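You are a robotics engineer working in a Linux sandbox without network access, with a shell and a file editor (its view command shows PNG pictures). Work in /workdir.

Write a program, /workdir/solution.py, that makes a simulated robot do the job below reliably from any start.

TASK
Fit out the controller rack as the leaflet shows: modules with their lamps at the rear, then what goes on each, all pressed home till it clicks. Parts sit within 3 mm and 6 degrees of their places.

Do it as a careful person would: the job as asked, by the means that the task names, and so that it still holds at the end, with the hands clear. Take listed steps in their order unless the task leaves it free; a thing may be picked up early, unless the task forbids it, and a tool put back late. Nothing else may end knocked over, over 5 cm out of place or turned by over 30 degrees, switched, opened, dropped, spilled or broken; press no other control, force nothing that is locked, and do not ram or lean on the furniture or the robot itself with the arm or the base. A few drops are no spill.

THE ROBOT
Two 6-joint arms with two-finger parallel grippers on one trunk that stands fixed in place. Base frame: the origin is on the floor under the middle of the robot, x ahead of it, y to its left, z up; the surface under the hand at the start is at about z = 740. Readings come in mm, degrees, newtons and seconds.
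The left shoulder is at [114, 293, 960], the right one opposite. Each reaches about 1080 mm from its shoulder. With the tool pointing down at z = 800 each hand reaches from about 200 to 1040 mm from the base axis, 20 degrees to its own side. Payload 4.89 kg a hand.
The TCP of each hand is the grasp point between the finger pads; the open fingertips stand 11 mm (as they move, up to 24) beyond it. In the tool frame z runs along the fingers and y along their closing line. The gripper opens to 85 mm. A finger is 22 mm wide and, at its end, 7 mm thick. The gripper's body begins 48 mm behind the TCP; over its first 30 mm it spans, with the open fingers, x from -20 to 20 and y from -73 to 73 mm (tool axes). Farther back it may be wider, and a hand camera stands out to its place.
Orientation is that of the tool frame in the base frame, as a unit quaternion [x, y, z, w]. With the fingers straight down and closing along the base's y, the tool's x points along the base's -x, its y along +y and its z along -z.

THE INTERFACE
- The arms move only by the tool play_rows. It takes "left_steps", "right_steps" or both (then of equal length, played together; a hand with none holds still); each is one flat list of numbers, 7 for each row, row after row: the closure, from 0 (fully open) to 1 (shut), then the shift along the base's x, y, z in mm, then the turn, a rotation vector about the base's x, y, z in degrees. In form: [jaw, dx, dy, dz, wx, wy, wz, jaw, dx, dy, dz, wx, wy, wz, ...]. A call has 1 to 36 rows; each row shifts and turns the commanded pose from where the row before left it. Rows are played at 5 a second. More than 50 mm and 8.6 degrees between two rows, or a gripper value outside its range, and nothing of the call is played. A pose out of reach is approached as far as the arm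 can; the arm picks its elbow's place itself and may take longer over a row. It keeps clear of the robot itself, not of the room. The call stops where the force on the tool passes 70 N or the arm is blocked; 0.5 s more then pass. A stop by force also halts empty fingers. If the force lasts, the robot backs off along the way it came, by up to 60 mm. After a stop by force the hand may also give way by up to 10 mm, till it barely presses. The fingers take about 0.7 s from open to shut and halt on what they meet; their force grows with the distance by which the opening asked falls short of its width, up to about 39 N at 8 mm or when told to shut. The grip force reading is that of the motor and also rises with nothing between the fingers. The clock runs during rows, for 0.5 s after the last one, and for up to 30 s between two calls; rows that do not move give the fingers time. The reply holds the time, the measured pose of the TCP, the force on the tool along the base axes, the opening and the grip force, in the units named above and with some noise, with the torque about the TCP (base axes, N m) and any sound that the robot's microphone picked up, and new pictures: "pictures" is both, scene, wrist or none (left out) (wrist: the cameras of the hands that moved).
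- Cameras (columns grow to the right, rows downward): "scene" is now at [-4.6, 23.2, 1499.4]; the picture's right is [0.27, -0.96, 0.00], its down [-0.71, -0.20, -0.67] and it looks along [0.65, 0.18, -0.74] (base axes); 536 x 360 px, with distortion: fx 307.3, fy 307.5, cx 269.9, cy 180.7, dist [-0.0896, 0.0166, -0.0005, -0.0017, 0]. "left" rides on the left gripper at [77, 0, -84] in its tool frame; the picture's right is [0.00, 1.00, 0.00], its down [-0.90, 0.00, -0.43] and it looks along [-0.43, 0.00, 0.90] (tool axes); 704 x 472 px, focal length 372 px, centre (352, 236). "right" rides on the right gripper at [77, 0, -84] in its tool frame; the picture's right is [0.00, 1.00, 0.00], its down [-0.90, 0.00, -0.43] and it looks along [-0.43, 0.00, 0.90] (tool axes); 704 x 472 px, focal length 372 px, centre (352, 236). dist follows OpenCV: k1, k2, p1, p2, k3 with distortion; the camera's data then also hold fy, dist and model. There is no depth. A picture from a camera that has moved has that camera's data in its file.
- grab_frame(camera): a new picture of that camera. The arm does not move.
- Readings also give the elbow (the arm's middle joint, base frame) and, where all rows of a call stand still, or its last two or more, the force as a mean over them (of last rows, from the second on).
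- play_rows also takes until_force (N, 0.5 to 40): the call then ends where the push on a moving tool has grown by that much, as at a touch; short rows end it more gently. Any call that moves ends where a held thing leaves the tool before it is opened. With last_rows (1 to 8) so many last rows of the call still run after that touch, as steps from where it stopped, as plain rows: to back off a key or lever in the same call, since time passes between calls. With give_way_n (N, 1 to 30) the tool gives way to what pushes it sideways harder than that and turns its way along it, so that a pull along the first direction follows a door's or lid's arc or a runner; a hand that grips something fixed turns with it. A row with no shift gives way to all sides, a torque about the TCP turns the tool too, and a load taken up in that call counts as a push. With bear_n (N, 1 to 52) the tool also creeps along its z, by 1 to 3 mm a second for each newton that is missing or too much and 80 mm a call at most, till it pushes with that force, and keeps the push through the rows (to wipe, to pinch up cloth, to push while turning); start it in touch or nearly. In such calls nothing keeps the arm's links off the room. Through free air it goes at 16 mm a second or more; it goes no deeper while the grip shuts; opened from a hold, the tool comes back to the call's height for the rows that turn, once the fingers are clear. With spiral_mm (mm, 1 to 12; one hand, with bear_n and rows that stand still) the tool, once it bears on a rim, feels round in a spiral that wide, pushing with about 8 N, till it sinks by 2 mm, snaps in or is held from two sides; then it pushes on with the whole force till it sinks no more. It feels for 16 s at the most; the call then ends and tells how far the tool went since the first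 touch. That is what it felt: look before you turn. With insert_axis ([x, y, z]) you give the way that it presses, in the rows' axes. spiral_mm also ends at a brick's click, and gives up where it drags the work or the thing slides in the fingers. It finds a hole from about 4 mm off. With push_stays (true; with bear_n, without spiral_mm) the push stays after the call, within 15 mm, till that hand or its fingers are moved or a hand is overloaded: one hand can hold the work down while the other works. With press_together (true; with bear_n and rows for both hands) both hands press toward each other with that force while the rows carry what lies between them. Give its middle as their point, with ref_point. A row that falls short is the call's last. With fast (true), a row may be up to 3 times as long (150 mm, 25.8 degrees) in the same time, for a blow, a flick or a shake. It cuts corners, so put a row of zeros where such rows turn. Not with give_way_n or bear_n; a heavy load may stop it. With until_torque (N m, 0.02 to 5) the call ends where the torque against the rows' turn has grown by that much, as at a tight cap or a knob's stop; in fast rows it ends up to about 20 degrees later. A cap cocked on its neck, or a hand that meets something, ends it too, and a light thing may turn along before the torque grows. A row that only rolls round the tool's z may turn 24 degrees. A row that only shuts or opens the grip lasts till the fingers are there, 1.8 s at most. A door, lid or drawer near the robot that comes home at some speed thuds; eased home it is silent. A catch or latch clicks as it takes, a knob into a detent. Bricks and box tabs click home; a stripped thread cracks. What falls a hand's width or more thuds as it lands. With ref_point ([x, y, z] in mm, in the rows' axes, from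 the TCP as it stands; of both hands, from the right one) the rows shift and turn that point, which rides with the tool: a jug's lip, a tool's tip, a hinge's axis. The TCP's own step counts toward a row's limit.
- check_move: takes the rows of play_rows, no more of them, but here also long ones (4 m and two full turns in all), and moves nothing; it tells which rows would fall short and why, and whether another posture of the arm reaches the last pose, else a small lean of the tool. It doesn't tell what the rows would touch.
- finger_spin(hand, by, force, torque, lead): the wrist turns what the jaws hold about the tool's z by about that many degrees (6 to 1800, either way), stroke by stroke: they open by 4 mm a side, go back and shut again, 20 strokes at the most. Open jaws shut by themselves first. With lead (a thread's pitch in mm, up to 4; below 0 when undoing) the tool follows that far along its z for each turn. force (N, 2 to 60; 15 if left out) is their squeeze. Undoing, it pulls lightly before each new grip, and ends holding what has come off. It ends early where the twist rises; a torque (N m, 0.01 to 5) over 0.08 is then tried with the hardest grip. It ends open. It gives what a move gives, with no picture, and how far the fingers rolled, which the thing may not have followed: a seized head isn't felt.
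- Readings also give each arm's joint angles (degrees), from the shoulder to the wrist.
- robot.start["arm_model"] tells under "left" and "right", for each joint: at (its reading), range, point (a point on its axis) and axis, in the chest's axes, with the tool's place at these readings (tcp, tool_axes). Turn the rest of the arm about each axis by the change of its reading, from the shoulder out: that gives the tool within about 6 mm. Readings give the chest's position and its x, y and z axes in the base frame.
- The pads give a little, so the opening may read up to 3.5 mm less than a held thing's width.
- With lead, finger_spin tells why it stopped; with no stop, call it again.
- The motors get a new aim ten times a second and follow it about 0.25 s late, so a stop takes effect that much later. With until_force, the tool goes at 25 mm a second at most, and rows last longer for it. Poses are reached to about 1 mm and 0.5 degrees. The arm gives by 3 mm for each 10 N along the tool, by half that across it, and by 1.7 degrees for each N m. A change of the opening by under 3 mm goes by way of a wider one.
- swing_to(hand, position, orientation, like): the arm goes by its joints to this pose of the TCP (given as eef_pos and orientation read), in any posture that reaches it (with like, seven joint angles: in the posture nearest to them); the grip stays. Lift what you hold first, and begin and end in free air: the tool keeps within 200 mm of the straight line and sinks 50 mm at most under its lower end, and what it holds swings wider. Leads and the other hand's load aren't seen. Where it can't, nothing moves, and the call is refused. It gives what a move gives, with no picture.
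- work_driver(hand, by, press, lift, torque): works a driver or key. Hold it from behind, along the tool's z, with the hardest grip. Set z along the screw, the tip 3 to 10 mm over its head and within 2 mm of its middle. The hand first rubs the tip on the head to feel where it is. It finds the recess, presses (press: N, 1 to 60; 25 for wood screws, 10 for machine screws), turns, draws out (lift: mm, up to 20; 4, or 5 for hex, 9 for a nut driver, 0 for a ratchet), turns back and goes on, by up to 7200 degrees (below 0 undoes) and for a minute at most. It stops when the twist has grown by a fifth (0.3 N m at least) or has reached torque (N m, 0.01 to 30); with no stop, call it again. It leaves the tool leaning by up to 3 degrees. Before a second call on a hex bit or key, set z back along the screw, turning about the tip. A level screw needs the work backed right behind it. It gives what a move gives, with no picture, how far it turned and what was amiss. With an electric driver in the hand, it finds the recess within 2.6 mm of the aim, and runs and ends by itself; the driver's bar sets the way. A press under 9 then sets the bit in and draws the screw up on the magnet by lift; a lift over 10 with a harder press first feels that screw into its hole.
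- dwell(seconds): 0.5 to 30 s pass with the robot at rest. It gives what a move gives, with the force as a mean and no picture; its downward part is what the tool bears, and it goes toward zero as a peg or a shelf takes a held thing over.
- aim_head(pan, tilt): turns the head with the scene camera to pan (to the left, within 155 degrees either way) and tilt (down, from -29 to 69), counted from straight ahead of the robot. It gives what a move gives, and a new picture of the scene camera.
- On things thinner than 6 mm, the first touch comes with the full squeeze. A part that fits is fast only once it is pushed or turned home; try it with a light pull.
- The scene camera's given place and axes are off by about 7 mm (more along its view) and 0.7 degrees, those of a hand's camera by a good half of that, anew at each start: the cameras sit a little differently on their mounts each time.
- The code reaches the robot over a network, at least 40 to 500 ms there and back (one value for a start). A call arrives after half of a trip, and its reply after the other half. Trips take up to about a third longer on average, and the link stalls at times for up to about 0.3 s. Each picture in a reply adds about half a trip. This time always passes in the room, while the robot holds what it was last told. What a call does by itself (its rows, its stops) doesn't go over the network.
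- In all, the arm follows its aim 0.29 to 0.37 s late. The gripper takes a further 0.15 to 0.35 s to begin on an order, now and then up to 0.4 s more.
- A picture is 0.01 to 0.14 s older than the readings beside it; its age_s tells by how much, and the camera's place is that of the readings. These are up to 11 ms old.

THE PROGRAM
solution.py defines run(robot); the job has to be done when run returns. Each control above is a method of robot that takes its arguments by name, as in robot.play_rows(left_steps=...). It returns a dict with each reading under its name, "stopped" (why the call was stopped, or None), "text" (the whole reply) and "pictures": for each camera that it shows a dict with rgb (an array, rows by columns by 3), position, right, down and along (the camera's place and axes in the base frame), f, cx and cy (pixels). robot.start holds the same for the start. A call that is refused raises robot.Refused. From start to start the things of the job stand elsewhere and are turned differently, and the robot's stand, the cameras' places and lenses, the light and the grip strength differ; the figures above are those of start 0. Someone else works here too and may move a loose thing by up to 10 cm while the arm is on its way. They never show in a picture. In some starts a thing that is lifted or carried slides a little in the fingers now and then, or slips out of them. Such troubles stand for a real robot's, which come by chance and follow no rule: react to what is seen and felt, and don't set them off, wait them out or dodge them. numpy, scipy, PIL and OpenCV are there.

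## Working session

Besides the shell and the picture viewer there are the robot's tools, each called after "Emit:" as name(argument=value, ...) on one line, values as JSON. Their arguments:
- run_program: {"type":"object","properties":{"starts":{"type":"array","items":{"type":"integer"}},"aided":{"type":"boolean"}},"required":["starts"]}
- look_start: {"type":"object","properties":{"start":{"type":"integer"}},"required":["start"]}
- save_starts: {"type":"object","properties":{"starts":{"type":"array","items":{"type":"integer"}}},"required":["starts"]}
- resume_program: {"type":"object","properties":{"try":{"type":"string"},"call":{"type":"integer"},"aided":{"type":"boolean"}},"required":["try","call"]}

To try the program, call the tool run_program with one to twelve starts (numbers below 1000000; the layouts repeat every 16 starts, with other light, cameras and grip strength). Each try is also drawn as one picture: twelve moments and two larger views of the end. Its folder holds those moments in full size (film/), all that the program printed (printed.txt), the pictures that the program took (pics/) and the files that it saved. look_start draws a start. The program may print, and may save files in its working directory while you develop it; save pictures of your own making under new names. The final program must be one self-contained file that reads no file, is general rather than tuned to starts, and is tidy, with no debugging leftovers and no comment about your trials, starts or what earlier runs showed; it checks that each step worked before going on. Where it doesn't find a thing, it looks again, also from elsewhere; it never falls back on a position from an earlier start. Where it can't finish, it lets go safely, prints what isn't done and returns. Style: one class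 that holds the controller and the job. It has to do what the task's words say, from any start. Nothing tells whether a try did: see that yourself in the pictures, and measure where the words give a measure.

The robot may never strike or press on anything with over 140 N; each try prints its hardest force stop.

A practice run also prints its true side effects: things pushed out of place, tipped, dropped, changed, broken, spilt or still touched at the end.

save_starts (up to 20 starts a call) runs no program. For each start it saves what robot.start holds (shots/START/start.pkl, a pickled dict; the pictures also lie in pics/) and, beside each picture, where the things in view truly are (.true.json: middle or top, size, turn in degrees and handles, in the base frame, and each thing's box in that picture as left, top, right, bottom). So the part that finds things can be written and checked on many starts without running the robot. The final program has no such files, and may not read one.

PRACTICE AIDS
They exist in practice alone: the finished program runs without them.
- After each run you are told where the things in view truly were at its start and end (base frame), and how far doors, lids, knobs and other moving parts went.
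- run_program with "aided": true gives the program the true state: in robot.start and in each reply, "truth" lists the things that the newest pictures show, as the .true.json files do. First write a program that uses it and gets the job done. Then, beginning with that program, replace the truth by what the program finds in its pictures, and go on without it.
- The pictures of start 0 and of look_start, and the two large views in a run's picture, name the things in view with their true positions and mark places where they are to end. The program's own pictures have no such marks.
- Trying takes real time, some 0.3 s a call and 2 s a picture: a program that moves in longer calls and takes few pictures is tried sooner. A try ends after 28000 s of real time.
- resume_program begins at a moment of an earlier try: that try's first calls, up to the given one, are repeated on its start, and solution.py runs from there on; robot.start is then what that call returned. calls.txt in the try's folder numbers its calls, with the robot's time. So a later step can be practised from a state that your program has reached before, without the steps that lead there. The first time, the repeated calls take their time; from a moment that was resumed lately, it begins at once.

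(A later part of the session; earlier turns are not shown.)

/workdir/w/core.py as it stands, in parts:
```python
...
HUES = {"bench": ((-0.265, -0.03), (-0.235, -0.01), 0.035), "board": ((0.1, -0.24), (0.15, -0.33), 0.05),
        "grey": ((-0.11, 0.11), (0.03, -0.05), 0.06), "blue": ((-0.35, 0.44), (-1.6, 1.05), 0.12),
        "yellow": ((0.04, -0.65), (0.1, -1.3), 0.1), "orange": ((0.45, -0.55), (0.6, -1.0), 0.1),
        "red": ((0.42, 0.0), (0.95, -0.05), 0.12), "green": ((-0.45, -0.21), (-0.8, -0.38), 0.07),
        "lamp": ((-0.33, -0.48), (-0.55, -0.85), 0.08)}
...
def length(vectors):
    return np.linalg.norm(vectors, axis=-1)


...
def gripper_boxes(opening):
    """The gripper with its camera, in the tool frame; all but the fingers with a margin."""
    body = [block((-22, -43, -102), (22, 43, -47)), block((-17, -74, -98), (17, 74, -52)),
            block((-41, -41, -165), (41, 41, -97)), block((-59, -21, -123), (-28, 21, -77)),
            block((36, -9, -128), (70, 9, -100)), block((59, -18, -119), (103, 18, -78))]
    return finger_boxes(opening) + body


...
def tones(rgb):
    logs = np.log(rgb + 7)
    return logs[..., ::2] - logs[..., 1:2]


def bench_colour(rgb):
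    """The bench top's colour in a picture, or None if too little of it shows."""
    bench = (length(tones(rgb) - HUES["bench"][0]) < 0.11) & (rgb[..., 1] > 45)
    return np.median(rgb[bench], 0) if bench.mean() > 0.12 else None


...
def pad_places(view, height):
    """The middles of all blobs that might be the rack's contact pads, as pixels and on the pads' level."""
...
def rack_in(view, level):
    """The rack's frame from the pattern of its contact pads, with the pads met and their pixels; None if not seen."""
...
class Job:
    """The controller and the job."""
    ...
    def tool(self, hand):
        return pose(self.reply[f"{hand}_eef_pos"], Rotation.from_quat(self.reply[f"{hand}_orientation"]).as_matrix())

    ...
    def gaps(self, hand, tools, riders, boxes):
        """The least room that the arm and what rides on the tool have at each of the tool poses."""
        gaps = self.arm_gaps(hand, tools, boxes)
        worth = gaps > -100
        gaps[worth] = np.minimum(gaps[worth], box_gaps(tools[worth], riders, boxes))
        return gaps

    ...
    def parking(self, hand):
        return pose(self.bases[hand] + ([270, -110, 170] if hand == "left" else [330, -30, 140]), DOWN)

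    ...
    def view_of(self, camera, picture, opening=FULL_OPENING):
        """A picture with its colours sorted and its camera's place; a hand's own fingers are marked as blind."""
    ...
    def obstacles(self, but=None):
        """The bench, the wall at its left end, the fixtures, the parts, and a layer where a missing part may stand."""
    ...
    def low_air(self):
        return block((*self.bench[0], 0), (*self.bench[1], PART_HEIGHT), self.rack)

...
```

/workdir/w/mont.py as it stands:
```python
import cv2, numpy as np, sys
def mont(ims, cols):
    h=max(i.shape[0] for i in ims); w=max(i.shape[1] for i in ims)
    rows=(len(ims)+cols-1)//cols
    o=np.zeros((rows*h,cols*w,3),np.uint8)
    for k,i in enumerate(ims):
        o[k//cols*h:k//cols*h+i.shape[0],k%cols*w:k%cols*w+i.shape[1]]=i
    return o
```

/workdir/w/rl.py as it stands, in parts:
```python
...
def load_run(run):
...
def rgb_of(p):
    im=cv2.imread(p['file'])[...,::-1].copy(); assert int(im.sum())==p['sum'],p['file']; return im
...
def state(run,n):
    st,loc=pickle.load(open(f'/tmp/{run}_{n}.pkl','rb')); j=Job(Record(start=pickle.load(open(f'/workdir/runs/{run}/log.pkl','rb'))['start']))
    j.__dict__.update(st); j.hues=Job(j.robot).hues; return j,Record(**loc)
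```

Emit:
run_program(starts=[96,97,98,99,100,101,102,103])

```text
start 96: the program ran to its end; ended at 1052 s after 491 calls; force stops 0; side effects: none; picture: runs/018_start96/film.png
truly, at the start (base frame, mm): power module middle [619.0, 304.0, 782.0], turned -132.0 degrees; processor module middle [645.0, 124.0, 782.0], turned 144.0 degrees; input module middle [633.0, 188.0, 782.0], turned -90.0 degrees; output module middle [535.0, 369.0, 782.0], turned -21.0 degrees; analogue module middle [598.0, 36.0, 782.0], turned 108.0 degrees; counter module middle [778.0, 242.0, 774.0], turned 47.0 degrees; power connector middle [505.0, 131.0, 759.0], turned -47.0 degrees; memory cartridge middle [688.0, 1.0, 751.0], turned 148.0 degrees; terminal block middle [682.0, 416.0, 746.0], turned 88.0 degrees; terminal block middle [572.0, 199.0, 759.0], turned -54.0 degrees; terminal block middle [715.0, 206.0, 751.0], turned -42.0 degrees; terminal block middle [425.0, 389.0, 751.0], turned 104.0 degrees; controller rack middle [595.0, -135.0, 756.0], turned -90.0 degrees; controller leaflet middle [843.0, -40.0, 873.0], turned -91.0 degrees; hose plug middle [698.0, 442.0, 746.0], turned 90.0 degrees; hose plug middle [698.0, 478.0, 746.0], turned -90.0 degrees
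truly, at the end (base frame, mm): power module middle [595.0, -48.0, 798.0], turned -90.0 degrees; processor module middle [595.0, -103.0, 798.0], turned -90.0 degrees; input module middle [595.0, -147.0, 798.0], turned -90.0 degrees; output module middle [595.0, -175.0, 798.0], turned -90.0 degrees; analogue module middle [595.0, -204.0, 798.0], turned -90.0 degrees; counter module middle [595.0, -233.0, 798.0], turned -90.0 degrees; power connector middle [590.0, -48.0, 837.0], turned 91.0 degrees; memory cartridge middle [590.0, -103.0, 837.0], turned -89.0 degrees; terminal block middle [590.0, -147.0, 837.0], turned 91.0 degrees; terminal block middle [590.0, -204.0, 837.0], turned 90.0 degrees; terminal block middle [590.0, -233.0, 837.0], turned 91.0 degrees; terminal block middle [590.0, -175.0, 837.0], turned -89.0 degrees
cpu 478 pics 124 rss 372

start 97: the program ran to its end; ended at 1116 s after 503 calls; force stops 0; side effects: none; picture: runs/018_start97/film.png
truly, at the start (base frame, mm): power module middle [783.0, 353.0, 782.0], turned -90.0 degrees; processor module middle [800.0, 145.0, 782.0], turned 40.0 degrees; input module middle [771.0, 247.0, 782.0], turned 149.0 degrees; output module middle [783.0, 416.0, 782.0], turned -90.0 degrees; analogue module middle [771.0, 54.0, 768.0], turned 84.0 degrees; counter module middle [559.0, 259.0, 774.0], turned -50.0 degrees; power connector middle [703.0, 466.0, 751.0], turned 90.0 degrees; memory cartridge middle [659.0, 358.0, 759.0], turned -122.0 degrees; terminal block middle [730.0, 406.0, 759.0], turned 25.0 degrees; terminal block middle [588.0, 148.0, 751.0], turned -179.0 degrees; terminal block middle [652.0, 499.0, 751.0], turned 168.0 degrees; terminal block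 middle [626.0, 72.0, 746.0], turned -34.0 degrees; controller rack middle [745.0, -85.0, 756.0], turned -90.0 degrees
truly, at the end (base frame, mm): power module middle [745.0, 2.0, 798.0], turned -90.0 degrees; processor module middle [745.0, -53.0, 798.0], turned -90.0 degrees; input module middle [745.0, -97.0, 798.0], turned -90.0 degrees; output module middle [745.0, -126.0, 798.0], turned -90.0 degrees; analogue module middle [745.0, -155.0, 798.0], turned -90.0 degrees; counter module middle [745.0, -183.0, 798.0], turned -90.0 degrees; power connector middle [740.0, 2.0, 837.0], turned -90.0 degrees; memory cartridge middle [740.0, -53.0, 837.0], turned -90.0 degrees; terminal block middle [740.0, -126.0, 837.0], turned 90.0 degrees; terminal block middle [739.0, -183.0, 837.0], turned 91.0 degrees; terminal block middle [739.0, -155.0, 837.0], turned 90.0 degrees; terminal block middle [740.0, -97.0, 837.0], turned -90.0 degrees
cpu 297 pics 131 rss 298

start 98: the program ran to its end; ended at 1261 s after 565 calls; force stops 0; side effects: none; picture: runs/018_start98/film.png
truly, at the start (base frame, mm): power module middle [866.0, 359.0, 774.0], turned 146.0 degrees; processor module middle [733.0, 121.0, 782.0], turned -90.0 degrees; input module middle [774.0, 195.0, 782.0], turned -105.0 degrees; output module middle [661.0, 447.0, 751.0], turned 96.0 degrees; analogue module middle [733.0, 54.0, 782.0], turned -90.0 degrees; counter module middle [916.0, 271.0, 774.0], turned 107.0 degrees; power connector middle [657.0, 513.0, 751.0], turned -127.0 degrees; terminal block middle [556.0, -7.0, 751.0], turned -100.0 degrees; terminal block middle [521.0, 287.0, 751.0], turned -40.0 degrees; terminal block middle [577.0, 162.0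, 751.0], turned 24.0 degrees; terminal block middle [622.0, 186.0, 759.0], turned 85.0 degrees; controller rack middle [695.0, -135.0, 756.0], turned -90.0 degrees; module board middle [685.0, 210.0, 744.0], turned -90.0 degrees; controller leaflet middle [944.0, -14.0, 873.0], turned -91.0 degrees
truly, at the end (base frame, mm): power module middle [695.0, -48.0, 798.0], turned -90.0 degrees; processor module middle [695.0, -103.0, 798.0], turned -90.0 degrees; input module middle [695.0, -147.0, 798.0], turned -90.0 degrees; output module middle [695.0, -176.0, 798.0], turned -90.0 degrees; analogue module middle [695.0, -204.0, 798.0], turned -90.0 degrees; counter module middle [695.0, -234.0, 798.0], turned -90.0 degrees; power connector middle [690.0, -48.0, 837.0], turned -90.0 degrees; memory cartridge middle [690.0, -103.0, 837.0], turned 90.0 degrees; terminal block middle [690.0, -204.0, 837.0], turned 90.0 degrees; terminal block middle [690.0, -234.0, 837.0], turned -90.0 degrees; terminal block middle [690.0, -176.0, 837.0], turned 90.0 degrees; terminal block middle [690.0, -147.0, 837.0], turned -90.0 degrees
cpu 333 pics 140 rss 297

start 99: the program ran to its end; ended at 924 s after 449 calls; force stops 0; side effects: none; picture: runs/018_start99/film.png
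truly, at the start (base frame, mm): power module middle [651.0, 414.0, 782.0], turned -89.0 degrees; processor module middle [674.0, 132.0, 782.0], turned 94.0 degrees; input module middle [661.0, 243.0, 782.0], turned 75.0 degrees; output module middle [555.0, 500.0, 774.0], turned -101.0 degrees; analogue module middle [589.0, 110.0, 782.0], turned -19.0 degrees; counter module middle [633.0, 290.0, 782.0], turned -90.0 degrees; power connector middle [498.0, 181.0, 759.0], turned -168.0 degrees; memory cartridge middle [565.0, 336.0, 759.0], turned 1.0 degrees; terminal block middle [468.0, 251.0, 751.0], turned 9.0 degrees; terminal block middle [696.0, 204.0, 746.0], turned -88.0 degrees; terminal block middle [483.0, 112.0, 756.0], turned -101.0 degrees; terminal block middle [544.0, 402.0, 759.0], turned 2.0 degrees; controller rack middle [595.0, -85.0, 756.0], turned -90.0 degrees; controller leaflet middle [834.0, 23.0, 873.0], turned -91.0 degrees; module board middle [585.0, 260.0, 744.0], turned -90.0 degrees; hose plug middle [698.0, 492.0, 746.0], turned 90.0 degrees
truly, at the end (base frame, mm): power module middle [595.0, 2.0, 798.0], turned -90.0 degrees; processor module middle [595.0, -53.0, 798.0], turned -90.0 degrees; input module middle [595.0, -97.0, 798.0], turned -90.0 degrees; output module middle [595.0, -125.0, 798.0], turned -90.0 degrees; analogue module middle [595.0, -154.0, 798.0], turned -90.0 degrees; counter module middle [595.0, -183.0, 798.0], turned -90.0 degrees; power connector middle [590.0, 2.0, 837.0], turned -90.0 degrees; memory cartridge middle [590.0, -53.0, 837.0], turned -89.0 degrees; terminal block middle [590.0, -183.0, 837.0], turned 90.0 degrees; terminal block middle [590.0, -97.0, 837.0], turned -90.0 degrees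; terminal block middle [590.0, -154.0, 837.0], turned -90.0 degrees; terminal block middle [590.0, -125.0, 837.0], turned 90.0 degrees
cpu 276 pics 122 rss 298

start 100: the program ran to its end; ended at 962 s after 505 calls; force stops 0; side effects: none; picture: runs/018_start100/film.png
truly, at the start (base frame, mm): power module middle [523.0, 369.0, 774.0], turned -82.0 degrees; processor module middle [732.0, 260.0, 782.0], turned -90.0 degrees; input module middle [793.0, 311.0, 774.0], turned 175.0 degrees; output module middle [691.0, 436.0, 782.0], turned 40.0 degrees; analogue module middle [682.0, 144.0, 782.0], turned 105.0 degrees; counter module middle [733.0, 340.0, 782.0], turned -90.0 degrees; power connector middle [786.0, 153.0, 755.0], turned -76.0 degrees; memory cartridge middle [664.0, 513.0, 751.0], turned -99.0 degrees; terminal block middle [550.0, 280.0, 751.0], turned -78.0 degrees; terminal block middle [770.0, 459.0, 759.0], turned 12.0 degrees; terminal block middle [770.0, 530.0, 751.0], turned -154.0 degrees; terminal block middle [628.0, 431.0, 759.0], turned 121.0 degrees; controller rack middle [695.0, -35.0, 756.0], turned -90.0 degrees; module board middle [685.0, 310.0, 744.0], turned -90.0 degrees; controller leaflet middle [929.0, 103.0, 873.0], turned -93.0 degrees
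truly, at the end (base frame, mm): power module middle [695.0, 52.0, 798.0], turned -90.0 degrees; processor module middle [695.0, -3.0, 798.0], turned -90.0 degrees; input module middle [695.0, -47.0, 798.0], turned -90.0 degrees; output module middle [695.0, -76.0, 798.0], turned -90.0 degrees; analogue module middle [695.0, -104.0, 798.0], turned -90.0 degrees; counter module middle [695.0, -133.0, 798.0], turned -90.0 degrees; power connector middle [690.0, 52.0, 837.0], turned -88.0 degrees; memory cartridge middle [690.0, -3.0, 837.0], turned -89.0 degrees; terminal block middle [690.0, -133.0, 837.0], turned 91.0 degrees; terminal block middle [690.0, -47.0, 837.0], turned -90.0 degrees; terminal block middle [690.0, -75.0, 837.0], turned -90.0 degrees; terminal block middle [690.0, -104.0, 837.0], turned 90.0 degrees
cpu 663 pics 130 rss 431

start 101: the program ran to its end; ended at 272 s after 70 calls; force stops 0; side effects: none; picture: runs/018_start101/film.png
truly, at the start (base frame, mm): power module middle [583.0, 303.0, 782.0], turned -90.0 degrees; processor module middle [617.0, 111.0, 782.0], turned 175.0 degrees; input module middle [694.0, 242.0, 774.0], turned 54.0 degrees; output module middle [697.0, 352.0, 774.0], turned -68.0 degrees; analogue module middle [564.0, 68.0, 782.0], turned 180.0 degrees; counter module middle [510.0, 283.0, 782.0], turned 118.0 degrees; power connector middle [458.0, 469.0, 751.0], turned 126.0 degrees; memory cartridge middle [451.0, 2.0, 751.0], turned 34.0 degrees; terminal block middle [596.0, 370.0, 759.0], turned 159.0 degrees; terminal block middle [371.0, 225.0, 751.0], turned -86.0 degrees; terminal block middle [452.0, 403.0, 746.0], turned -173.0 degrees; terminal block middle [430.0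, -38.0, 751.0], turned 99.0 degrees; controller rack middle [545.0, -135.0, 756.0], turned -90.0 degrees; controller leaflet middle [794.0, -22.0, 873.0], turned -87.0 degrees; module board middle [535.0, 210.0, 744.0], turned -90.0 degrees; hose plug middle [648.0, 442.0, 746.0], turned 90.0 degrees
truly, at the end (base frame, mm): power module middle [583.0, 303.0, 782.0], turned -90.0 degrees; processor module middle [617.0, 111.0, 782.0], turned 175.0 degrees; input module middle [694.0, 242.0, 774.0], turned 54.0 degrees; output module middle [697.0, 352.0, 774.0], turned -68.0 degrees; analogue module middle [564.0, 68.0, 782.0], turned 180.0 degrees; counter module middle [510.0, 283.0, 782.0], turned 118.0 degrees; power connector middle [458.0, 469.0, 751.0], turned 126.0 degrees; memory cartridge middle [451.0, 2.0, 751.0], turned 34.0 degrees; terminal block middle [596.0, 370.0, 759.0], turned 159.0 degrees; terminal block middle [371.0, 225.0, 751.0], turned -86.0 degrees; terminal block middle [452.0, 403.0, 746.0], turned -173.0 degrees; terminal block middle [430.0, -38.0, 751.0], turned 99.0 degrees; hose plug middle [648.0, -472.0, 746.0], turned -90.0 degrees; hose plug middle [648.0, -508.0, 746.0], turned 90.0 degrees; hose plug middle [648.0, -537.0, 746.0], turned -90.0 degrees; module board middle [535.0, 210.0, 744.0], turned -90.0 degrees
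Stopped early: KeyError('left')
Not done: the power module is not home in its slot.
Not done: the processor module is not home in its slot.
Not done: the input module is not home in its slot.
Not done: the output module is not home in its slot.
Not done: the analogue module is not home in its slot.
Not done: the counter module is not home in its slot.
Not done: the terminal block is not home in the input module.
Not done: the terminal block is not home in the output module.
Not done: the terminal block is not home in the analogue module.
Not done: the terminal block is not home in the counter module.
Not done: the memory cartridge is not home in the processor module.
Not done: the power connector is not home in the power module.
cpu 318 pics 33 rss 301

start 102: the program ran to its end; ended at 882 s after 413 calls; force stops 0; side effects: none; picture: runs/018_start102/film.png
truly, at the start (base frame, mm): power module middle [652.0, 327.0, 782.0], turned 147.0 degrees; processor module middle [711.0, 117.0, 782.0], turned -18.0 degrees; input module middle [733.0, 188.0, 782.0], turned -90.0 degrees; output module middle [873.0, 249.0, 774.0], turned -58.0 degrees; analogue module middle [808.0, 82.0, 774.0], turned 10.0 degrees; counter module middle [733.0, 240.0, 782.0], turned -90.0 degrees; power connector middle [606.0, 40.0, 759.0], turned 50.0 degrees; memory cartridge middle [556.0, 23.0, 751.0], turned 14.0 degrees; terminal block middle [739.0, 35.0, 759.0], turned -54.0 degrees; terminal block middle [784.0, 140.0, 756.0], turned -78.0 degrees; terminal block middle [773.0, 287.0, 759.0], turned -169.0 degrees; terminal block middle [557.0, 157.0, 751.0], turned 63.0 degrees; controller rack middle [695.0, -135.0, 756.0], turned -90.0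 degrees; module board middle [685.0, 210.0, 744.0], turned -90.0 degrees
truly, at the end (base frame, mm): power module middle [695.0, -48.0, 798.0], turned -90.0 degrees; processor module middle [695.0, -103.0, 798.0], turned -90.0 degrees; input module middle [695.0, -147.0, 798.0], turned -90.0 degrees; output module middle [695.0, -176.0, 798.0], turned -90.0 degrees; analogue module middle [695.0, -204.0, 798.0], turned -89.0 degrees; counter module middle [695.0, -233.0, 798.0], turned -90.0 degrees; power connector middle [690.0, -48.0, 837.0], turned 90.0 degrees; memory cartridge middle [689.0, -103.0, 837.0], turned -89.0 degrees; terminal block middle [689.0, -234.0, 837.0], turned -90.0 degrees; terminal block middle [690.0, -147.0, 837.0], turned 90.0 degrees; terminal block middle [690.0, -205.0, 837.0], turned 91.0 degrees; terminal block middle [690.0, -176.0, 837.0], turned 91.0 degrees
cpu 242 pics 106 rss 297

start 103: the program ran to its end; ended at 1179 s after 506 calls; force stops 0; side effects: none; picture: runs/018_start103/film.png
truly, at the start (base frame, mm): power module middle [842.0, 270.0, 774.0], turned -179.0 degrees; processor module middle [589.0, 117.0, 782.0], turned 12.0 degrees; input module middle [760.0, 160.0, 751.0], turned 150.0 degrees; output module middle [690.0, 325.0, 782.0], turned 71.0 degrees; analogue module middle [683.0, 54.0, 782.0], turned -90.0 degrees; counter module middle [683.0, 240.0, 782.0], turned -90.0 degrees; power connector middle [536.0, -59.0, 751.0], turned 84.0 degrees; memory cartridge middle [740.0, 357.0, 745.0], turned -122.0 degrees; terminal block middle [674.0, 153.0, 759.0], turned -139.0 degrees; terminal block middle [444.0, 57.0, 751.0], turned -54.0 degrees; terminal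 block middle [516.0, 281.0, 751.0], turned -137.0 degrees; terminal block middle [546.0, 180.0, 759.0], turned -134.0 degrees; module board middle [635.0, 210.0, 744.0], turned -90.0 degrees; controller rack middle [645.0, -135.0, 756.0], turned -90.0 degrees; hose plug middle [748.0, 442.0, 746.0], turned 90.0 degrees; hose plug middle [748.0, 478.0, 746.0], turned -90.0 degrees
truly, at the end (base frame, mm): power module middle [645.0, -48.0, 798.0], turned -90.0 degrees; processor module middle [645.0, -103.0, 798.0], turned -90.0 degrees; input module middle [645.0, -147.0, 798.0], turned -90.0 degrees; output module middle [645.0, -176.0, 798.0], turned -90.0 degrees; analogue module middle [645.0, -205.0, 798.0], turned -90.0 degrees; counter module middle [645.0, -233.0, 798.0], turned -90.0 degrees; power connector middle [640.0, -48.0, 837.0], turned 90.0 degrees; memory cartridge middle [640.0, -103.0, 837.0], turned -89.0 degrees; terminal block middle [640.0, -205.0, 837.0], turned 91.0 degrees; terminal block middle [640.0, -233.0, 837.0], turned -90.0 degrees; terminal block middle [640.0, -146.0, 837.0], turned -90.0 degrees; terminal block middle [640.0, -176.0, 837.0], turned -90.0 degrees
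cpu 292 pics 127 rss 298
```

```bash
cd /workdir && cut -c1-200 runs/018_start101/trace.txt | head -50; for s in 96 100; do echo == $s; python w/tv.py 018_start$s | grep -v " plan " | cut -c1-160 | head -30; done; ls runs/018_start101/pics | grep png | tr '\n' ' '
```

```text
  56.6 c16 p8 calib right True 6 [544.9, -134.8, 738.9] -89.97 [2.1, -0.5, 6.1, -0.2, -0.1, 0.2, -0.1]
  61.0 c17 p8   TRAVEL FAILED left [547.0, -245.0, 946.0] [218.8, -555.0, -185.2, -0.0, 12.5, 0.2]
  61.0 c17 p8   TRAVEL FAILED left [583.0, -228.0, 943.0] [255.8, -538.3, -188.0, -6.7, 24.9, 29.7]
  61.0 c17 p8   TRAVEL FAILED left [547.0, -243.0, 946.0] [219.1, -552.8, -185.2, 1.6, 12.4, -14.7]
  61.0 c17 p8   TRAVEL FAILED left [547.0, -247.0, 946.0] [219.1, -557.1, -185.2, -1.7, 12.4, 15.2]
  61.0 c17 p8   NO VIEW [555.0, -245.0, 763.0] [290.0, 0.0, 0.0]
  61.0 c17 p8   TRAVEL FAILED left [549.0, -112.0, 886.0] [221.1, -422.6, -245.7, -0.3, -0.4, -74.8]
  61.0 c17 p8   TRAVEL FAILED left [555.0, -112.0, 886.0] [227.1, -421.8, -245.7, -0.4, -0.4, -89.8]
  61.0 c17 p8   TRAVEL FAILED left [543.0, -115.0, 886.0] [215.5, -424.9, -245.7, -0.3, -0.5, -59.8]
  61.0 c17 p8   TRAVEL FAILED left [542.0, -88.0, 878.0] [214.5, -398.4, -253.2, -8.2, -10.7, -74.4]
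  61.0 c17 p8   NO VIEW [555.0, -135.0, 763.0] [230.0, -75.0, 26.0]
  61.0 c17 p8   TRAVEL FAILED left [507.0, -135.0, 878.0] [179.0, -445.1, -253.2, 0.0, -12.5, 0.2]
  61.0 c17 p8   TRAVEL FAILED left [508.0, -123.0, 878.0] [180.6, -432.6, -253.2, -1.6, -12.4, -14.7]
  61.0 c17 p8   TRAVEL FAILED left [508.0, -147.0, 878.0] [180.7, -457.6, -253.2, 1.7, -12.4, 15.2]
  61.0 c17 p8   TRAVEL FAILED left [532.0, -135.0, 886.0] [204.0, -445.0, -245.7, 0.0, -0.5, 0.2]
  61.0 c17 p8   NO VIEW [555.0, -135.0, 763.0] [230.0, 0.0, 38.0]
  61.0 c17 p8   TRAVEL FAILED left [569.0, -135.0, 849.0] [241.3, -444.9, -282.6, -0.0, 12.5, 0.2]
  61.0 c17 p8   TRAVEL FAILED left [569.0, -138.0, 849.0] [240.8, -448.5, -282.6, 1.6, 12.4, -14.7]
  61.0 c17 p8   TRAVEL FAILED left [568.0, -131.0, 849.0] [240.8, -441.2, -282.6, -1.7, 12.4, 15.2]
  61.0 c17 p8   TRAVEL FAILED left [549.0, -135.0, 850.0] [221.6, -444.9, -281.7, 0.0, -0.5, 0.2]
  61.0 c17 p8   NO VIEW [555.0, -135.0, 763.0] [190.0, 0.0, 13.0]
  61.0 c17 p8   TRAVEL FAILED left [549.0, -157.0, 886.0] [221.3, -467.3, -245.7, 0.3, -0.4, 75.2]
  61.0 c17 p8   TRAVEL FAILED left [543.0, -155.0, 886.0] [215.7, -465.0, -245.7, 0.3, -0.5, 60.2]
  61.0 c17 p8   TRAVEL FAILED left [555.0, -158.0, 886.0] [227.3, -468.1, -245.7, 0.4, -0.4, 90.2]
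  61.0 c17 p8   TRAVEL FAILED left [543.0, -181.0, 878.0] [214.9, -491.5, -253.2, 8.2, -10.6, 74.9]
  61.0 c17 p8   NO VIEW [555.0, -135.0, 763.0] [230.0, 75.0, 26.0]
  61.0 c17 p8   TRAVEL FAILED left [588.0, -25.0, 943.0] [260.2, -334.8, -188.0, -0.1, 25.5, 0.2]
  61.0 c17 p8   TRAVEL FAILED left [587.0, -33.0, 943.0] [259.1, -343.3, -188.0, 3.3, 25.4, -14.5]
  61.0 c17 p8   TRAVEL FAILED left [588.0, -25.0, 983.0] [260.2, -334.8, -148.0, -0.1, 25.5, 0.2]
  61.0 c17 p8   TRAVEL FAILED left [584.0, -41.0, 943.0] [255.8, -351.3, -188.0, 6.6, 24.9, -29.3]
  61.0 c17 p8   NO VIEW [555.0, -25.0, 763.0] [290.0, 0.0, 0.0]
  61.0 c17 p8   TRAVEL FAILED left [585.0, -231.0, 943.0] [257.1, -540.8, -188.0, -5.6, 25.1, 24.8]
  61.0 c17 p8   TRAVEL FAILED left [580.0, -223.0, 943.0] [252.5, -533.6, -188.0, -9.0, 24.4, 39.6]
  61.0 c17 p8   TRAVEL FAILED left [547.0, -248.0, 946.0] [219.6, -558.5, -185.2, -2.8, 12.3, 25.1]
  61.0 c17 p8   TRAVEL FAILED left [574.0, -218.0, 943.0] [246.1, -527.8, -188.0, -12.3, 23.5, 54.3]
  61.0 c17 p8   NO VIEW [555.0, -245.0, 763.0] [290.0, 25.0, 0.0]
  61.0 c17 p8   TRAVEL FAILED left [540.0, -117.0, 886.0] [212.2, -427.3, -245.7, -0.2, -0.5, -49.8]
  61.0 c17 p8   TRAVEL FAILED left [545.0, -114.0, 886.0] [217.3, -424.0, -245.7, -0.3, -0.4, -64.8]
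  61.0 c17 p8   TRAVEL FAILED left [536.0, -122.0, 886.0] [208.2, -431.7, -245.7, -0.2, -0.5, -34.8]
  61.0 c17 p8   TRAVEL FAILED left [524.0, -98.0, 878.0] [196.0, -408.1, -253.2, -5.4, -11.7, -49.6]
  61.0 c17 p8   NO VIEW [555.0, -135.0, 763.0] [230.0, -50.0, 26.0]
  61.0 c17 p8   TRAVEL FAILED left [511.0, -155.0, 878.0] [183.6, -465.5, -253.2, 2.8, -12.3, 25.1]
  61.0 c17 p8   TRAVEL FAILED left [507.0, -143.0, 878.0] [179.8, -453.5, -253.2, 1.1, -12.5, 10.2]
  61.0 c17 p8   TRAVEL FAILED left [518.0, -166.0, 878.0] [190.4, -476.0, -253.2, 4.4, -12.0, 40.1]
  61.0 c17 p8   TRAVEL FAILED left [534.0, -145.0, 886.0] [206.2, -454.8, -245.7, 0.1, -0.5, 25.2]
  61.0 c17 p8   NO VIEW [555.0, -135.0, 763.0] [230.0, 25.0, 38.0]
  61.0 c17 p8   TRAVEL FAILED left [568.0, -129.0, 849.0] [239.9, -438.9, -282.6, -2.8, 12.3, 25.1]
  61.0 c17 p8   TRAVEL FAILED left [569.0, -132.0, 849.0] [241.0, -442.4, -282.6, -1.1, 12.5, 10.2]
  61.0 c17 p8   TRAVEL FAILED left [566.0, -126.0, 849.0] [237.9, -435.8, -282.6, -4.4, 12.0, 40.1]
  61.0 c17 p8   TRAVEL FAILED left [550.0, -137.0, 850.0] [222.1, -447.3, -281.7, 0.1, -0.5, 25.2]
== 96
58.7 c16 p8 calib right True 6 [595.8,-134.8,739] -89.99 [2.9,3.2,-0.8,0,0.1,-0.1,-0.7]
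88.7 c30 p14 calib left True 5 [596,-134.9,739.6] -89.70 [-0.9,1.8,4.2,0.2,-0.3,-0.5,-0.2]
168.2 c63 p30 surveyed t 268 []
603.9 c266 p77 transfer TB True
799.5 c361 p99 PRESS_ON TB True
852.9 c386 p106 feel [0,0,0,0,0,0.5] F [1,-2,0.3] at [-0.6,0.2,1.5]
1014.6 c468 p122 PRESS_ON TB True
1035.8 c485 p122 PRESS_ON TB True
== 100
56.4 c17 p8 calib right True 6 [695.1,-35,739.1] -90.14 [2.4,-3.8,10.9,0.4,0.3,0.2,0.9]
82.5 c30 p14 calib left True 5 [695.5,-35,738.9] -89.47 [-2.4,0.8,4.3,0.3,0.2,-0.2,-0.6]
212.1 c78 p36 surveyed t 473 ['processor']
314.4 c128 p51 surveyed t 16 []
695 c349 p98 feel [0,0,0,0,0,0.5] F [3.2,1.3,4.8] at [-1.4,-0.3,4.1]
696 c350 p98 feel [0,0,0,0,0,-1] F [0.7,-0.1,0.9] at [-0.7,-0.6,2]
809.4 c412 p112 feel [0,0,0,0,0,0.5] F [-0.2,1.4,-2.3] at [-0.6,0.2,0.2]
909.7 c472 p126 feel [0,0,0,0,0,0.5] F [4.5,-1.6,1.8] at [1.1,0.6,1]
944.9 c497 p128 PRESS_ON conn True
000_left.png 000_right.png 000_scene.png 004_right.png 005_scene.png 007_right.png 010_right.png 012_right.png 015_right.png 017_right.png 020_right.png 025_right.png 027_right.png 030_right.png 032_right.png 035_right.png 039_left.png 041_left.png 044_left.png 046_left.png 048_left.png 051_left.png 053_left.png 055_left.png 058_left.png 060_left.png 063_left.png 065_left.png 067_left.png 070_left.png 072_left.png 074_left.png 077_left.png 079_left.png 082_left.png 084_left.png 
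```

```bash
cd /workdir/w && (OMP_NUM_THREADS=1 timeout 570 python replay.py 018_start101 5 17 40 > r38.out 2>&1 & OMP_NUM_THREADS=1 timeout 570 python replay.py 018_start100 5 30 45 > r37.out 2>&1; wait; tail -n 4 r38.out r37.out); tail -n 42 ../runs/018_start101/trace.txt | grep -v "TRAVEL\|NO VIEW" | cut -c1-150;  grep -n " fit \|surveyed\|LOST" ../runs/018_start100/trace.txt | head -32 | cut -c1-120; grep -n " fit \|surveyed\|LOST" ../runs/018_start96/trace.txt | head -22 | cut -c1-120
```

```text
==> r38.out <==
saved 5
saved 17
saved 40
maxrss MB 246.671875

==> r37.out <==
saved 5
saved 30
saved 45
maxrss MB 240.828125
 110.8 c28 p13   fit processor module [617.0, 111.0, 775.0] yaw -5 tilt 180 q 0.92 ev 0.00
 110.8 c28 p13   fit power module [583.0, 303.0, 781.0] yaw -90 tilt 0 q 0.92 ev 1.84
 110.8 c28 p13   fit input module [694.0, 243.0, 773.0] yaw 54 tilt 0 q 0.99 ev 1.83
 110.8 c28 p13   fit output module [697.0, 352.0, 773.0] yaw -68 tilt 0 q 0.93 ev 1.60
 110.8 c28 p13   fit analogue module [564.0, 68.0, 781.0] yaw 180 tilt 0 q 0.89 ev 1.48
 110.8 c28 p13   fit counter module [510.0, 283.0, 781.0] yaw 119 tilt 0 q 0.98 ev 1.89
 110.8 c28 p13   fit terminal block [451.0, 403.0, 745.0] yaw -108 tilt 90 q 0.92 ev 2.24
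 110.8 c28 p13   fit terminal block [596.0, 370.0, 758.0] yaw -21 tilt 0 q 0.97 ev 0.17
 110.8 c28 p13   fit terminal block [371.0, 226.0, 750.0] yaw 94 tilt 0 q 0.95 ev 0.93
 110.8 c28 p13   fit power connector [457.0, 469.0, 750.0] yaw 125 tilt 0 q 0.98 ev 1.49
 110.8 c28 p13   fit memory cartridge [450.0, -1.0, 747.0] yaw -145 tilt 0 q 0.92 ev 0.00
 110.8 c28 p13   fit terminal block none q 0.00 ev 0.00
 169.3 c45 p21   fit terminal block [433.0, -40.0, 753.0] yaw -81 tilt 1 q 0.97 ev 1.26
 169.3 c45 p21 surveyed t 110 []
 197.9 c49 p23   fit power module [584.0, 302.0, 781.0] yaw -90 tilt 0 q 0.42 ev 0.69
 197.9 c49 p23 LOST power module [583.0, 303.0, 778.0]
 214.4 c55 p26   fit power module [586.0, 300.0, 785.0] yaw -90 tilt 0 q 0.65 ev 0.64
 214.4 c55 p26 surveyed t 9 []
 228.3 c59 p28 LOST memory cartridge [450.0, -1.0, 747.0]
 242.8 c65 p31   fit memory cartridge [575.0, 56.0, 795.0] yaw -90 tilt 3 q 0.78 ev 0.00
 242.8 c65 p31 surveyed t 16 []
 264.3 c69 p33   fit power module [582.0, 301.0, 781.0] yaw -89 tilt 0 q 0.56 ev 1.48
 264.3 c69 p33 Traceback (most recent call last):
  File "solution.py", line 1734, in loud_work
    inner(j)
    ~~~~~^^^
  File "solution.py", line 1621, in work
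    if not self.advance(part) and part.tries > 1:
           ~~~~~~~~~~~~^^^^^^
  File "solution.py", line 1599, in advance
    if self.lies_in_seat(part):
       ~~~~~~~~~~~~~~~~~^^^^^^
  File "solution.py", line 1585, in lies_in_seat
    misses = difference(part.frame, self.seats(part, self.hand))
                                    ~~~~~~~~~~^^^^^^^^^^^^^^^^^
  File "solution.py", line 1234, in seats
    return self.racks[hand] @ part.seat[None]
           ~~~~~~~~~~^^^^^^
KeyError: 'left'

3: 104.5 c48 p22   fit terminal block [769.0, 459.0, 760.0] yaw -169 tilt 2 q 0.84 ev 1.84
4: 104.5 c48 p22   fit processor module [732.0, 260.0, 781.0] yaw -90 tilt 0 q 0.55 ev 1.68
5: 104.5 c48 p22   fit power module [523.0, 369.0, 773.0] yaw -82 tilt 0 q 0.79 ev 1.46
6: 104.5 c48 p22   fit input module [793.0, 311.0, 773.0] yaw 175 tilt 0 q 0.62 ev 1.68
7: 104.5 c48 p22   fit output module [691.0, 437.0, 781.0] yaw 40 tilt 0 q 0.75 ev 1.73
8: 104.5 c48 p22   fit analogue module [684.0, 144.0, 781.0] yaw 106 tilt 0 q 0.52 ev 1.33
9: 104.5 c48 p22   fit counter module [732.0, 341.0, 775.0] yaw -90 tilt 4 q 0.61 ev 0.78
10: 104.5 c48 p22   fit terminal block [769.0, 530.0, 752.0] yaw -154 tilt 2 q 0.79 ev 1.03
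11: 104.5 c48 p22   fit terminal block [629.0, 431.0, 758.0] yaw 121 tilt 0 q 0.79 ev 0.11
12: 104.5 c48 p22   fit terminal block [549.0, 279.0, 750.0] yaw -80 tilt 4 q 0.65 ev 0.61
13: 104.5 c48 p22   fit power connector [787.0, 153.0, 755.0] yaw -77 tilt 29 q 0.64 ev 0.52
14: 104.5 c48 p22   fit memory cartridge [664.0, 513.0, 750.0] yaw -100 tilt 0 q 0.63 ev 0.00
15: 158.3 c65 p30   fit processor module [732.0, 260.0, 781.0] yaw -90 tilt 0 q 0.50 ev 1.75
16: 158.3 c65 p30   fit analogue module [682.0, 145.0, 781.0] yaw 105 tilt 0 q 0.64 ev 1.52
17: 212.1 c78 p36   fit processor module [732.0, 260.0, 781.0] yaw -90 tilt 0 q 0.50 ev 1.75
18: 212.1 c78 p36 surveyed t 473 ['processor module']
19: 249.0 c82 p38   fit power module [523.0, 369.0, 773.0] yaw -82 tilt 0 q 0.89 ev 1.58
36: 314.4 c128 p51   fit processor module [732.0, 260.0, 781.0] yaw -90 tilt 0 q 0.59 ev 1.72
37: 314.4 c128 p51 surveyed t 16 []
38: 333.9 c132 p53   fit processor module [732.0, 260.0, 781.0] yaw -89 tilt 0 q 0.70 ev 1.43
55: 390.8 c167 p60   fit input module [794.0, 311.0, 773.0] yaw 176 tilt 0 q 0.90 ev 1.84
72: 441.4 c198 p67   fit output module [691.0, 436.0, 781.0] yaw 40 tilt 0 q 0.91 ev 1.82
89: 498.2 c232 p74   fit analogue module [682.0, 144.0, 781.0] yaw 106 tilt 0 q 0.83 ev 1.72
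106: 554.3 c267 p81   fit counter module [733.0, 340.0, 781.0] yaw -90 tilt 0 q 0.92 ev 1.10
123: 611.1 c302 p88   fit terminal block [770.0, 459.0, 758.0] yaw 13 tilt 0 q 0.82 ev 2.78
136: 661.1 c330 p95   fit terminal block [770.0, 531.0, 750.0] yaw 26 tilt 0 q 0.95 ev 2.50
151: 718.0 c364 p102   fit terminal block [629.0, 431.0, 758.0] yaw -59 tilt 0 q 0.89 ev 2.34
164: 774.2 c395 p109   fit terminal block [551.0, 280.0, 750.0] yaw 102 tilt 0 q 0.92 ev 2.18
177: 832.0 c424 p116   fit memory cartridge [664.0, 514.0, 750.0] yaw -100 tilt 0 q 0.83 ev 0.96
190: 883.6 c454 p123   fit power connector [787.0, 153.0, 755.0] yaw 105 tilt 29 q 0.94 ev 2.11
3: 113.5 c47 p22   fit processor module [645.0, 125.0, 782.0] yaw 144 tilt 0 q 0.81 ev 1.85
4: 113.5 c47 p22   fit terminal block [681.0, 416.0, 746.0] yaw -18 tilt 90 q 0.87 ev 1.02
5: 113.5 c47 p22   fit terminal block [425.0, 388.0, 753.0] yaw -77 tilt 2 q 0.94 ev 0.62
6: 113.5 c47 p22   fit power connector [505.0, 131.0, 759.0] yaw -48 tilt 0 q 0.90 ev 0.21
7: 113.5 c47 p22   fit power module [620.0, 304.0, 782.0] yaw -131 tilt 0 q 0.70 ev 1.81
8: 113.5 c47 p22   fit input module none q 0.00 ev 0.00
9: 113.5 c47 p22   fit output module [535.0, 369.0, 782.0] yaw -20 tilt 0 q 0.59 ev 1.76
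10: 113.5 c47 p22   fit analogue module [599.0, 36.0, 782.0] yaw 108 tilt 0 q 0.73 ev 1.76
11: 113.5 c47 p22   fit counter module [778.0, 243.0, 774.0] yaw 47 tilt 0 q 0.73 ev 1.72
12: 113.5 c47 p22   fit terminal block [572.0, 199.0, 759.0] yaw -55 tilt 0 q 0.71 ev 0.41
13: 113.5 c47 p22   fit terminal block [716.0, 206.0, 751.0] yaw -44 tilt 0 q 0.69 ev 0.59
14: 113.5 c47 p22   fit memory cartridge [689.0, 2.0, 751.0] yaw 148 tilt 0 q 0.80 ev 0.00
15: 168.2 c63 p30   fit input module [634.0, 188.0, 782.0] yaw -91 tilt 0 q 0.64 ev 1.85
16: 168.2 c63 p30 surveyed t 268 []
17: 206.2 c67 p32   fit power module [620.0, 304.0, 782.0] yaw -131 tilt 0 q 0.87 ev 1.85
33: 258.8 c96 p39   fit processor module [646.0, 125.0, 782.0] yaw 144 tilt 0 q 0.74 ev 1.85
49: 318.2 c127 p46   fit input module [634.0, 188.0, 782.0] yaw -90 tilt 0 q 0.83 ev 1.13
66: 377.2 c157 p53   fit output module [536.0, 370.0, 782.0] yaw -20 tilt 0 q 0.80 ev 1.44
82: 438.6 c187 p60   fit analogue module [599.0, 36.0, 782.0] yaw 109 tilt 0 q 0.91 ev 1.77
98: 495.0 c216 p67   fit counter module [779.0, 243.0, 774.0] yaw 47 tilt 0 q 0.91 ev 1.90
115: 557.1 c246 p74   fit terminal block [683.0, 417.0, 746.0] yaw -39 tilt 90 q 0.81 ev 1.56
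124: 613.0 c271 p79   fit terminal block [434.0, -39.0, 751.0] yaw -149 tilt 0 q 0.96 ev 1.78
```

```bash
cd /workdir/w && cat > t24.py <<'E'
from rl import *
j,L=state('018_start101',17)
print('rack',j.rack[:3,3].round(),'bench',j.bench,'board',j.board[:3,3].round(),'leaflet',j.leaflet[:3,3].round(), np.degrees(np.arctan2(j.leaflet[1,0],j.leaflet[0,0])))
print(j.tool('left').round(1), j.parking('left')[:3,3])
boxes=j.obstacles()+[j.low_air()]
for b in boxes:
    print(b[0][:3,3].round(),b[1].round(),j.gaps('left',j.tool('left')[None],gripper_boxes(85),[b]).round(1))
E
OMP_NUM_THREADS=1 python t24.py; grep -h "calib" ../runs/01[3-8]_start*/trace.txt | awk '{print $5,$6,$7,$11}' | sort | awk '{k=$1" "$2" "$3; n[k]++; d=$4+90; s[k]+=d*d; if(d*d>m[k])m[k]=d*d} END{for(k in n) print k,n[k],sqrt(s[k]/n[k]),sqrt(m[k])}'; grep -H "calib .* [0-5] \[" ../runs/01[3-8]_start*/trace.txt | cut -c9-150
```

```text
rack [ 545. -135.  739.] bench (array([-550., -125.]), array([475., 355.])) board [531. 211. 740.] leaflet [699. -31. 740.] -86.94685036226242
[[-1.0000e+00  0.0000e+00  0.0000e+00  3.2770e+02]
 [ 0.0000e+00  1.0000e+00  0.0000e+00  3.1010e+02]
 [ 0.0000e+00  0.0000e+00 -1.0000e+00  1.1315e+03]
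 [ 0.0000e+00  0.0000e+00  0.0000e+00  1.0000e+00]] [ 330.   309.9 1130.1]
[660. -97. 699.] [512. 240.  40.] [15.]
[122. 505. 989.] [110. 778. 950.] [-125.3]
[ 545. -135.  743.] [135.  65.   4.] [15.]
[ 545. -135.  751.] [115.  40.  12.] [15.]
[ 545. -135.  755.] [112.  32.  16.] [15.]
[493. -31. 748.] [14.  7.  9.] [15.]
[777. -27. 872.] [210.   2. 153.] [15.]
[797. -26. 742.] [210.  98.   2.] [15.]
[531. 211. 744.] [175.  90.   4.] [15.]
[660. -97. 779.] [512. 240.  40.] [15.]
[660. -97. 779.] [512. 240.  40.] [15.]
left True 5 14 0.271412 0.53
left True 6 28 0.0621921 0.11
right True 5 5 0.200898 0.28
right True 6 38 0.0574685 0.14
013_start11/trace.txt:  77.9 c29 p14 calib left True 5 [594.4, -134.3, 739.3] -89.83 [1.0, -2.2, 2.4, -0.6, -0.2, -0.7, -0.5]
013_start4/trace.txt:  78.5 c29 p14 calib left True 5 [694.7, -35.6, 739.5] -89.86 [-0.2, -0.4, 7.6, 0.1, 0.1, -0.1, 0.4]
013_start6/trace.txt:  50.5 c16 p8 calib right True 5 [694.9, -134.6, 738.6] -90.19 [-1.3, 0.0, 4.5, -0.4, -0.2, -0.2, 0.7]
013_start8/trace.txt:  82.5 c29 p14 calib left True 5 [644.6, -85.9, 739.7] -89.66 [0.9, 1.0, 11.3, 0.1, -0.0, -0.4, -0.5]
014_start16/trace.txt:  84.5 c29 p14 calib left True 5 [595.1, -134.2, 740.1] -89.97 [-3.3, 0.1, -8.1, 0.4, -0.2, 0.1, 0.2]
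014_start18/trace.txt:  56.4 c16 p8 calib right True 5 [694.6, -134.8, 738.5] -90.18 [-2.9, 2.9, -1.3, 0.5, -0.2, 0.0, -0.5]
014_start30/trace.txt:  85.7 c29 p14 calib left True 5 [644.3, -85.1, 739.8] -89.69 [0.6, -6.7, 0.9, 0.0, 0.3, -0.4, 0.2]
016_start20/trace.txt:  77.7 c30 p14 calib left True 5 [694.2, -35.1, 739.9] -89.74 [-1.9, 1.3, -1.7, 0.2, 0.0, -0.8, -1.9]
016_start22/trace.txt:  45.0 c16 p8 calib right True 5 [695.2, -134.8, 739.0] -90.15 [-3.2, 1.5, 9.5, 0.2, 0.6, 0.5, -1.2]
016_start24/trace.txt:  75.3 c30 p14 calib left True 5 [645.1, -85.0, 740.1] -89.79 [5.0, -0.7, -3.5, 0.2, -0.3, -0.3, -0.1]
016_start27/trace.txt:  70.9 c29 p14 calib left True 5 [595.7, -135.1, 739.1] -89.64 [-0.7, -4.8, 1.2, -0.3, 0.2, -0.6, -0.1]
016_start32/trace.txt:  80.5 c33 p14 calib left True 5 [595.3, -135.0, 739.9] -89.87 [2.0, 3.2, 2.6, -0.1, -0.1, -0.1, -0.1]
017_start36/trace.txt:  82.4 c30 p14 calib left True 5 [695.8, -35.0, 739.8] -89.79 [-4.0, 0.2, -0.0, -0.1, -0.1, -0.5, 0.3]
017_start40/trace.txt:  81.1 c29 p14 calib left True 5 [644.8, -84.7, 739.0] -89.79 [-1.3, -4.0, -2.9, 0.4, -0.3, -0.3, 0.3]
017_start43/trace.txt:  69.3 c30 p14 calib left True 5 [594.3, -135.4, 739.9] -89.77 [-2.8, -2.2, 9.7, -0.1, -0.3, 0.1, 0.2]
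018_start100/trace.txt:  82.5 c30 p14 calib left True 5 [695.5, -35.0, 738.9] -89.47 [-2.4, 0.8, 4.3, 0.3, 0.2, -0.2, -0.6]
018_start102/trace.txt:  58.3 c16 p8 calib right True 5 [694.9, -134.9, 738.7] -90.18 [-2.6, -0.1, 2.4, 0.3, 0.2, 0.6, -0.2]
018_start96/trace.txt:  88.7 c30 p14 calib left True 5 [596.0, -134.9, 739.6] -89.70 [-0.9, 1.8, 4.2, 0.2, -0.3, -0.5, -0.2]
018_start98/trace.txt:  59.7 c16 p8 calib right True 5 [695.5, -135.2, 738.8] -90.28 [2.7, 3.9, 4.6, -0.3, -0.4, 0.0, -1.0]
```

```bash
cd /workdir/w && cat > t25.py <<'E'
from rl import *
COL=np.array([[0,150,130],[200,160,100],[128,128,128],[0,0,255],[255,255,0],[255,128,0],[255,0,0],[0,200,0],[180,255,0]],np.uint8)
j,L=state('018_start101',17); D=load_run('018_start101'); j=Job(Record(start=D['start']))
ps=[('scene',D['start']['pictures']['scene'])]+[(p['cam'],dict(p,rgb=rgb_of(p))) for p in D['pics'][:2]]
for c,p in D['start']['pictures'].items(): j.view_of(c,p)
row=[];row2=[]
for c,p in ps:
    v=j.view_of(c,p); soft=cv2.GaussianBlur(p['rgb'].astype(np.float32),(0,0),.7); print(c,bench_colour(soft),j.gains[c],((length(tones(soft) - HUES["bench"][0]) < 0.11) & (soft[..., 1] > 45)).mean())
    row.append(cv2.resize(p['rgb'],(500,336))); row2.append(cv2.resize(COL[v.labels],(500,336)))
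cv2.imwrite('ov.png',np.vstack([np.hstack(row),np.hstack(row2)])[...,::-1])
E
OMP_NUM_THREADS=1 python t25.py
cat > t26.py <<'E'
from rl import *
import re,glob
out=[]
for run in '018_start100 018_start96 018_start98 018_start102 017_start36 017_start40 017_start43 016_start27'.split():
    D=load_run(run); j=Job(Record(start=D['start']))
    for c,p in D['start']['pictures'].items(): j.view_of(c,p)
    for k,p in enumerate(D['pics'][2:14]):
        v=j.view_of(p['cam'],dict(p,rgb=rgb_of(p)))
        if rack_in(v,739.5) is None:
            px,pl=pad_places(v,763.5); print(run,p['cam'],k%6,len(px)); im=np.clip(v.rgb,0,255).astype(np.uint8)
            for q in px: cv2.circle(im,tuple(q.astype(int)),3,(255,0,0),-1)
            out.append(cv2.resize(im[:400,100:600],(350,280)))
out+=[0*out[0]]*8
cv2.imwrite('pads.png',np.vstack([np.hstack(out[i:i+4]) for i in (0,4)])[...,::-1])
E
OMP_NUM_THREADS=1 python t26.py
```

```text
scene None 1.0 0.008032752902155887
right [108.16626 143.59534 143.85466] [0.8505425  0.83568174 0.8202723 ] 0.4347945156009245
scene None 1.0 0.008861940298507462
018_start100 left 0 4
018_start96 left 0 4
018_start98 right 5 7
018_start102 right 5 7
017_start36 left 0 4
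017_start40 left 0 4
017_start43 left 0 4
016_start27 left 0 4
```

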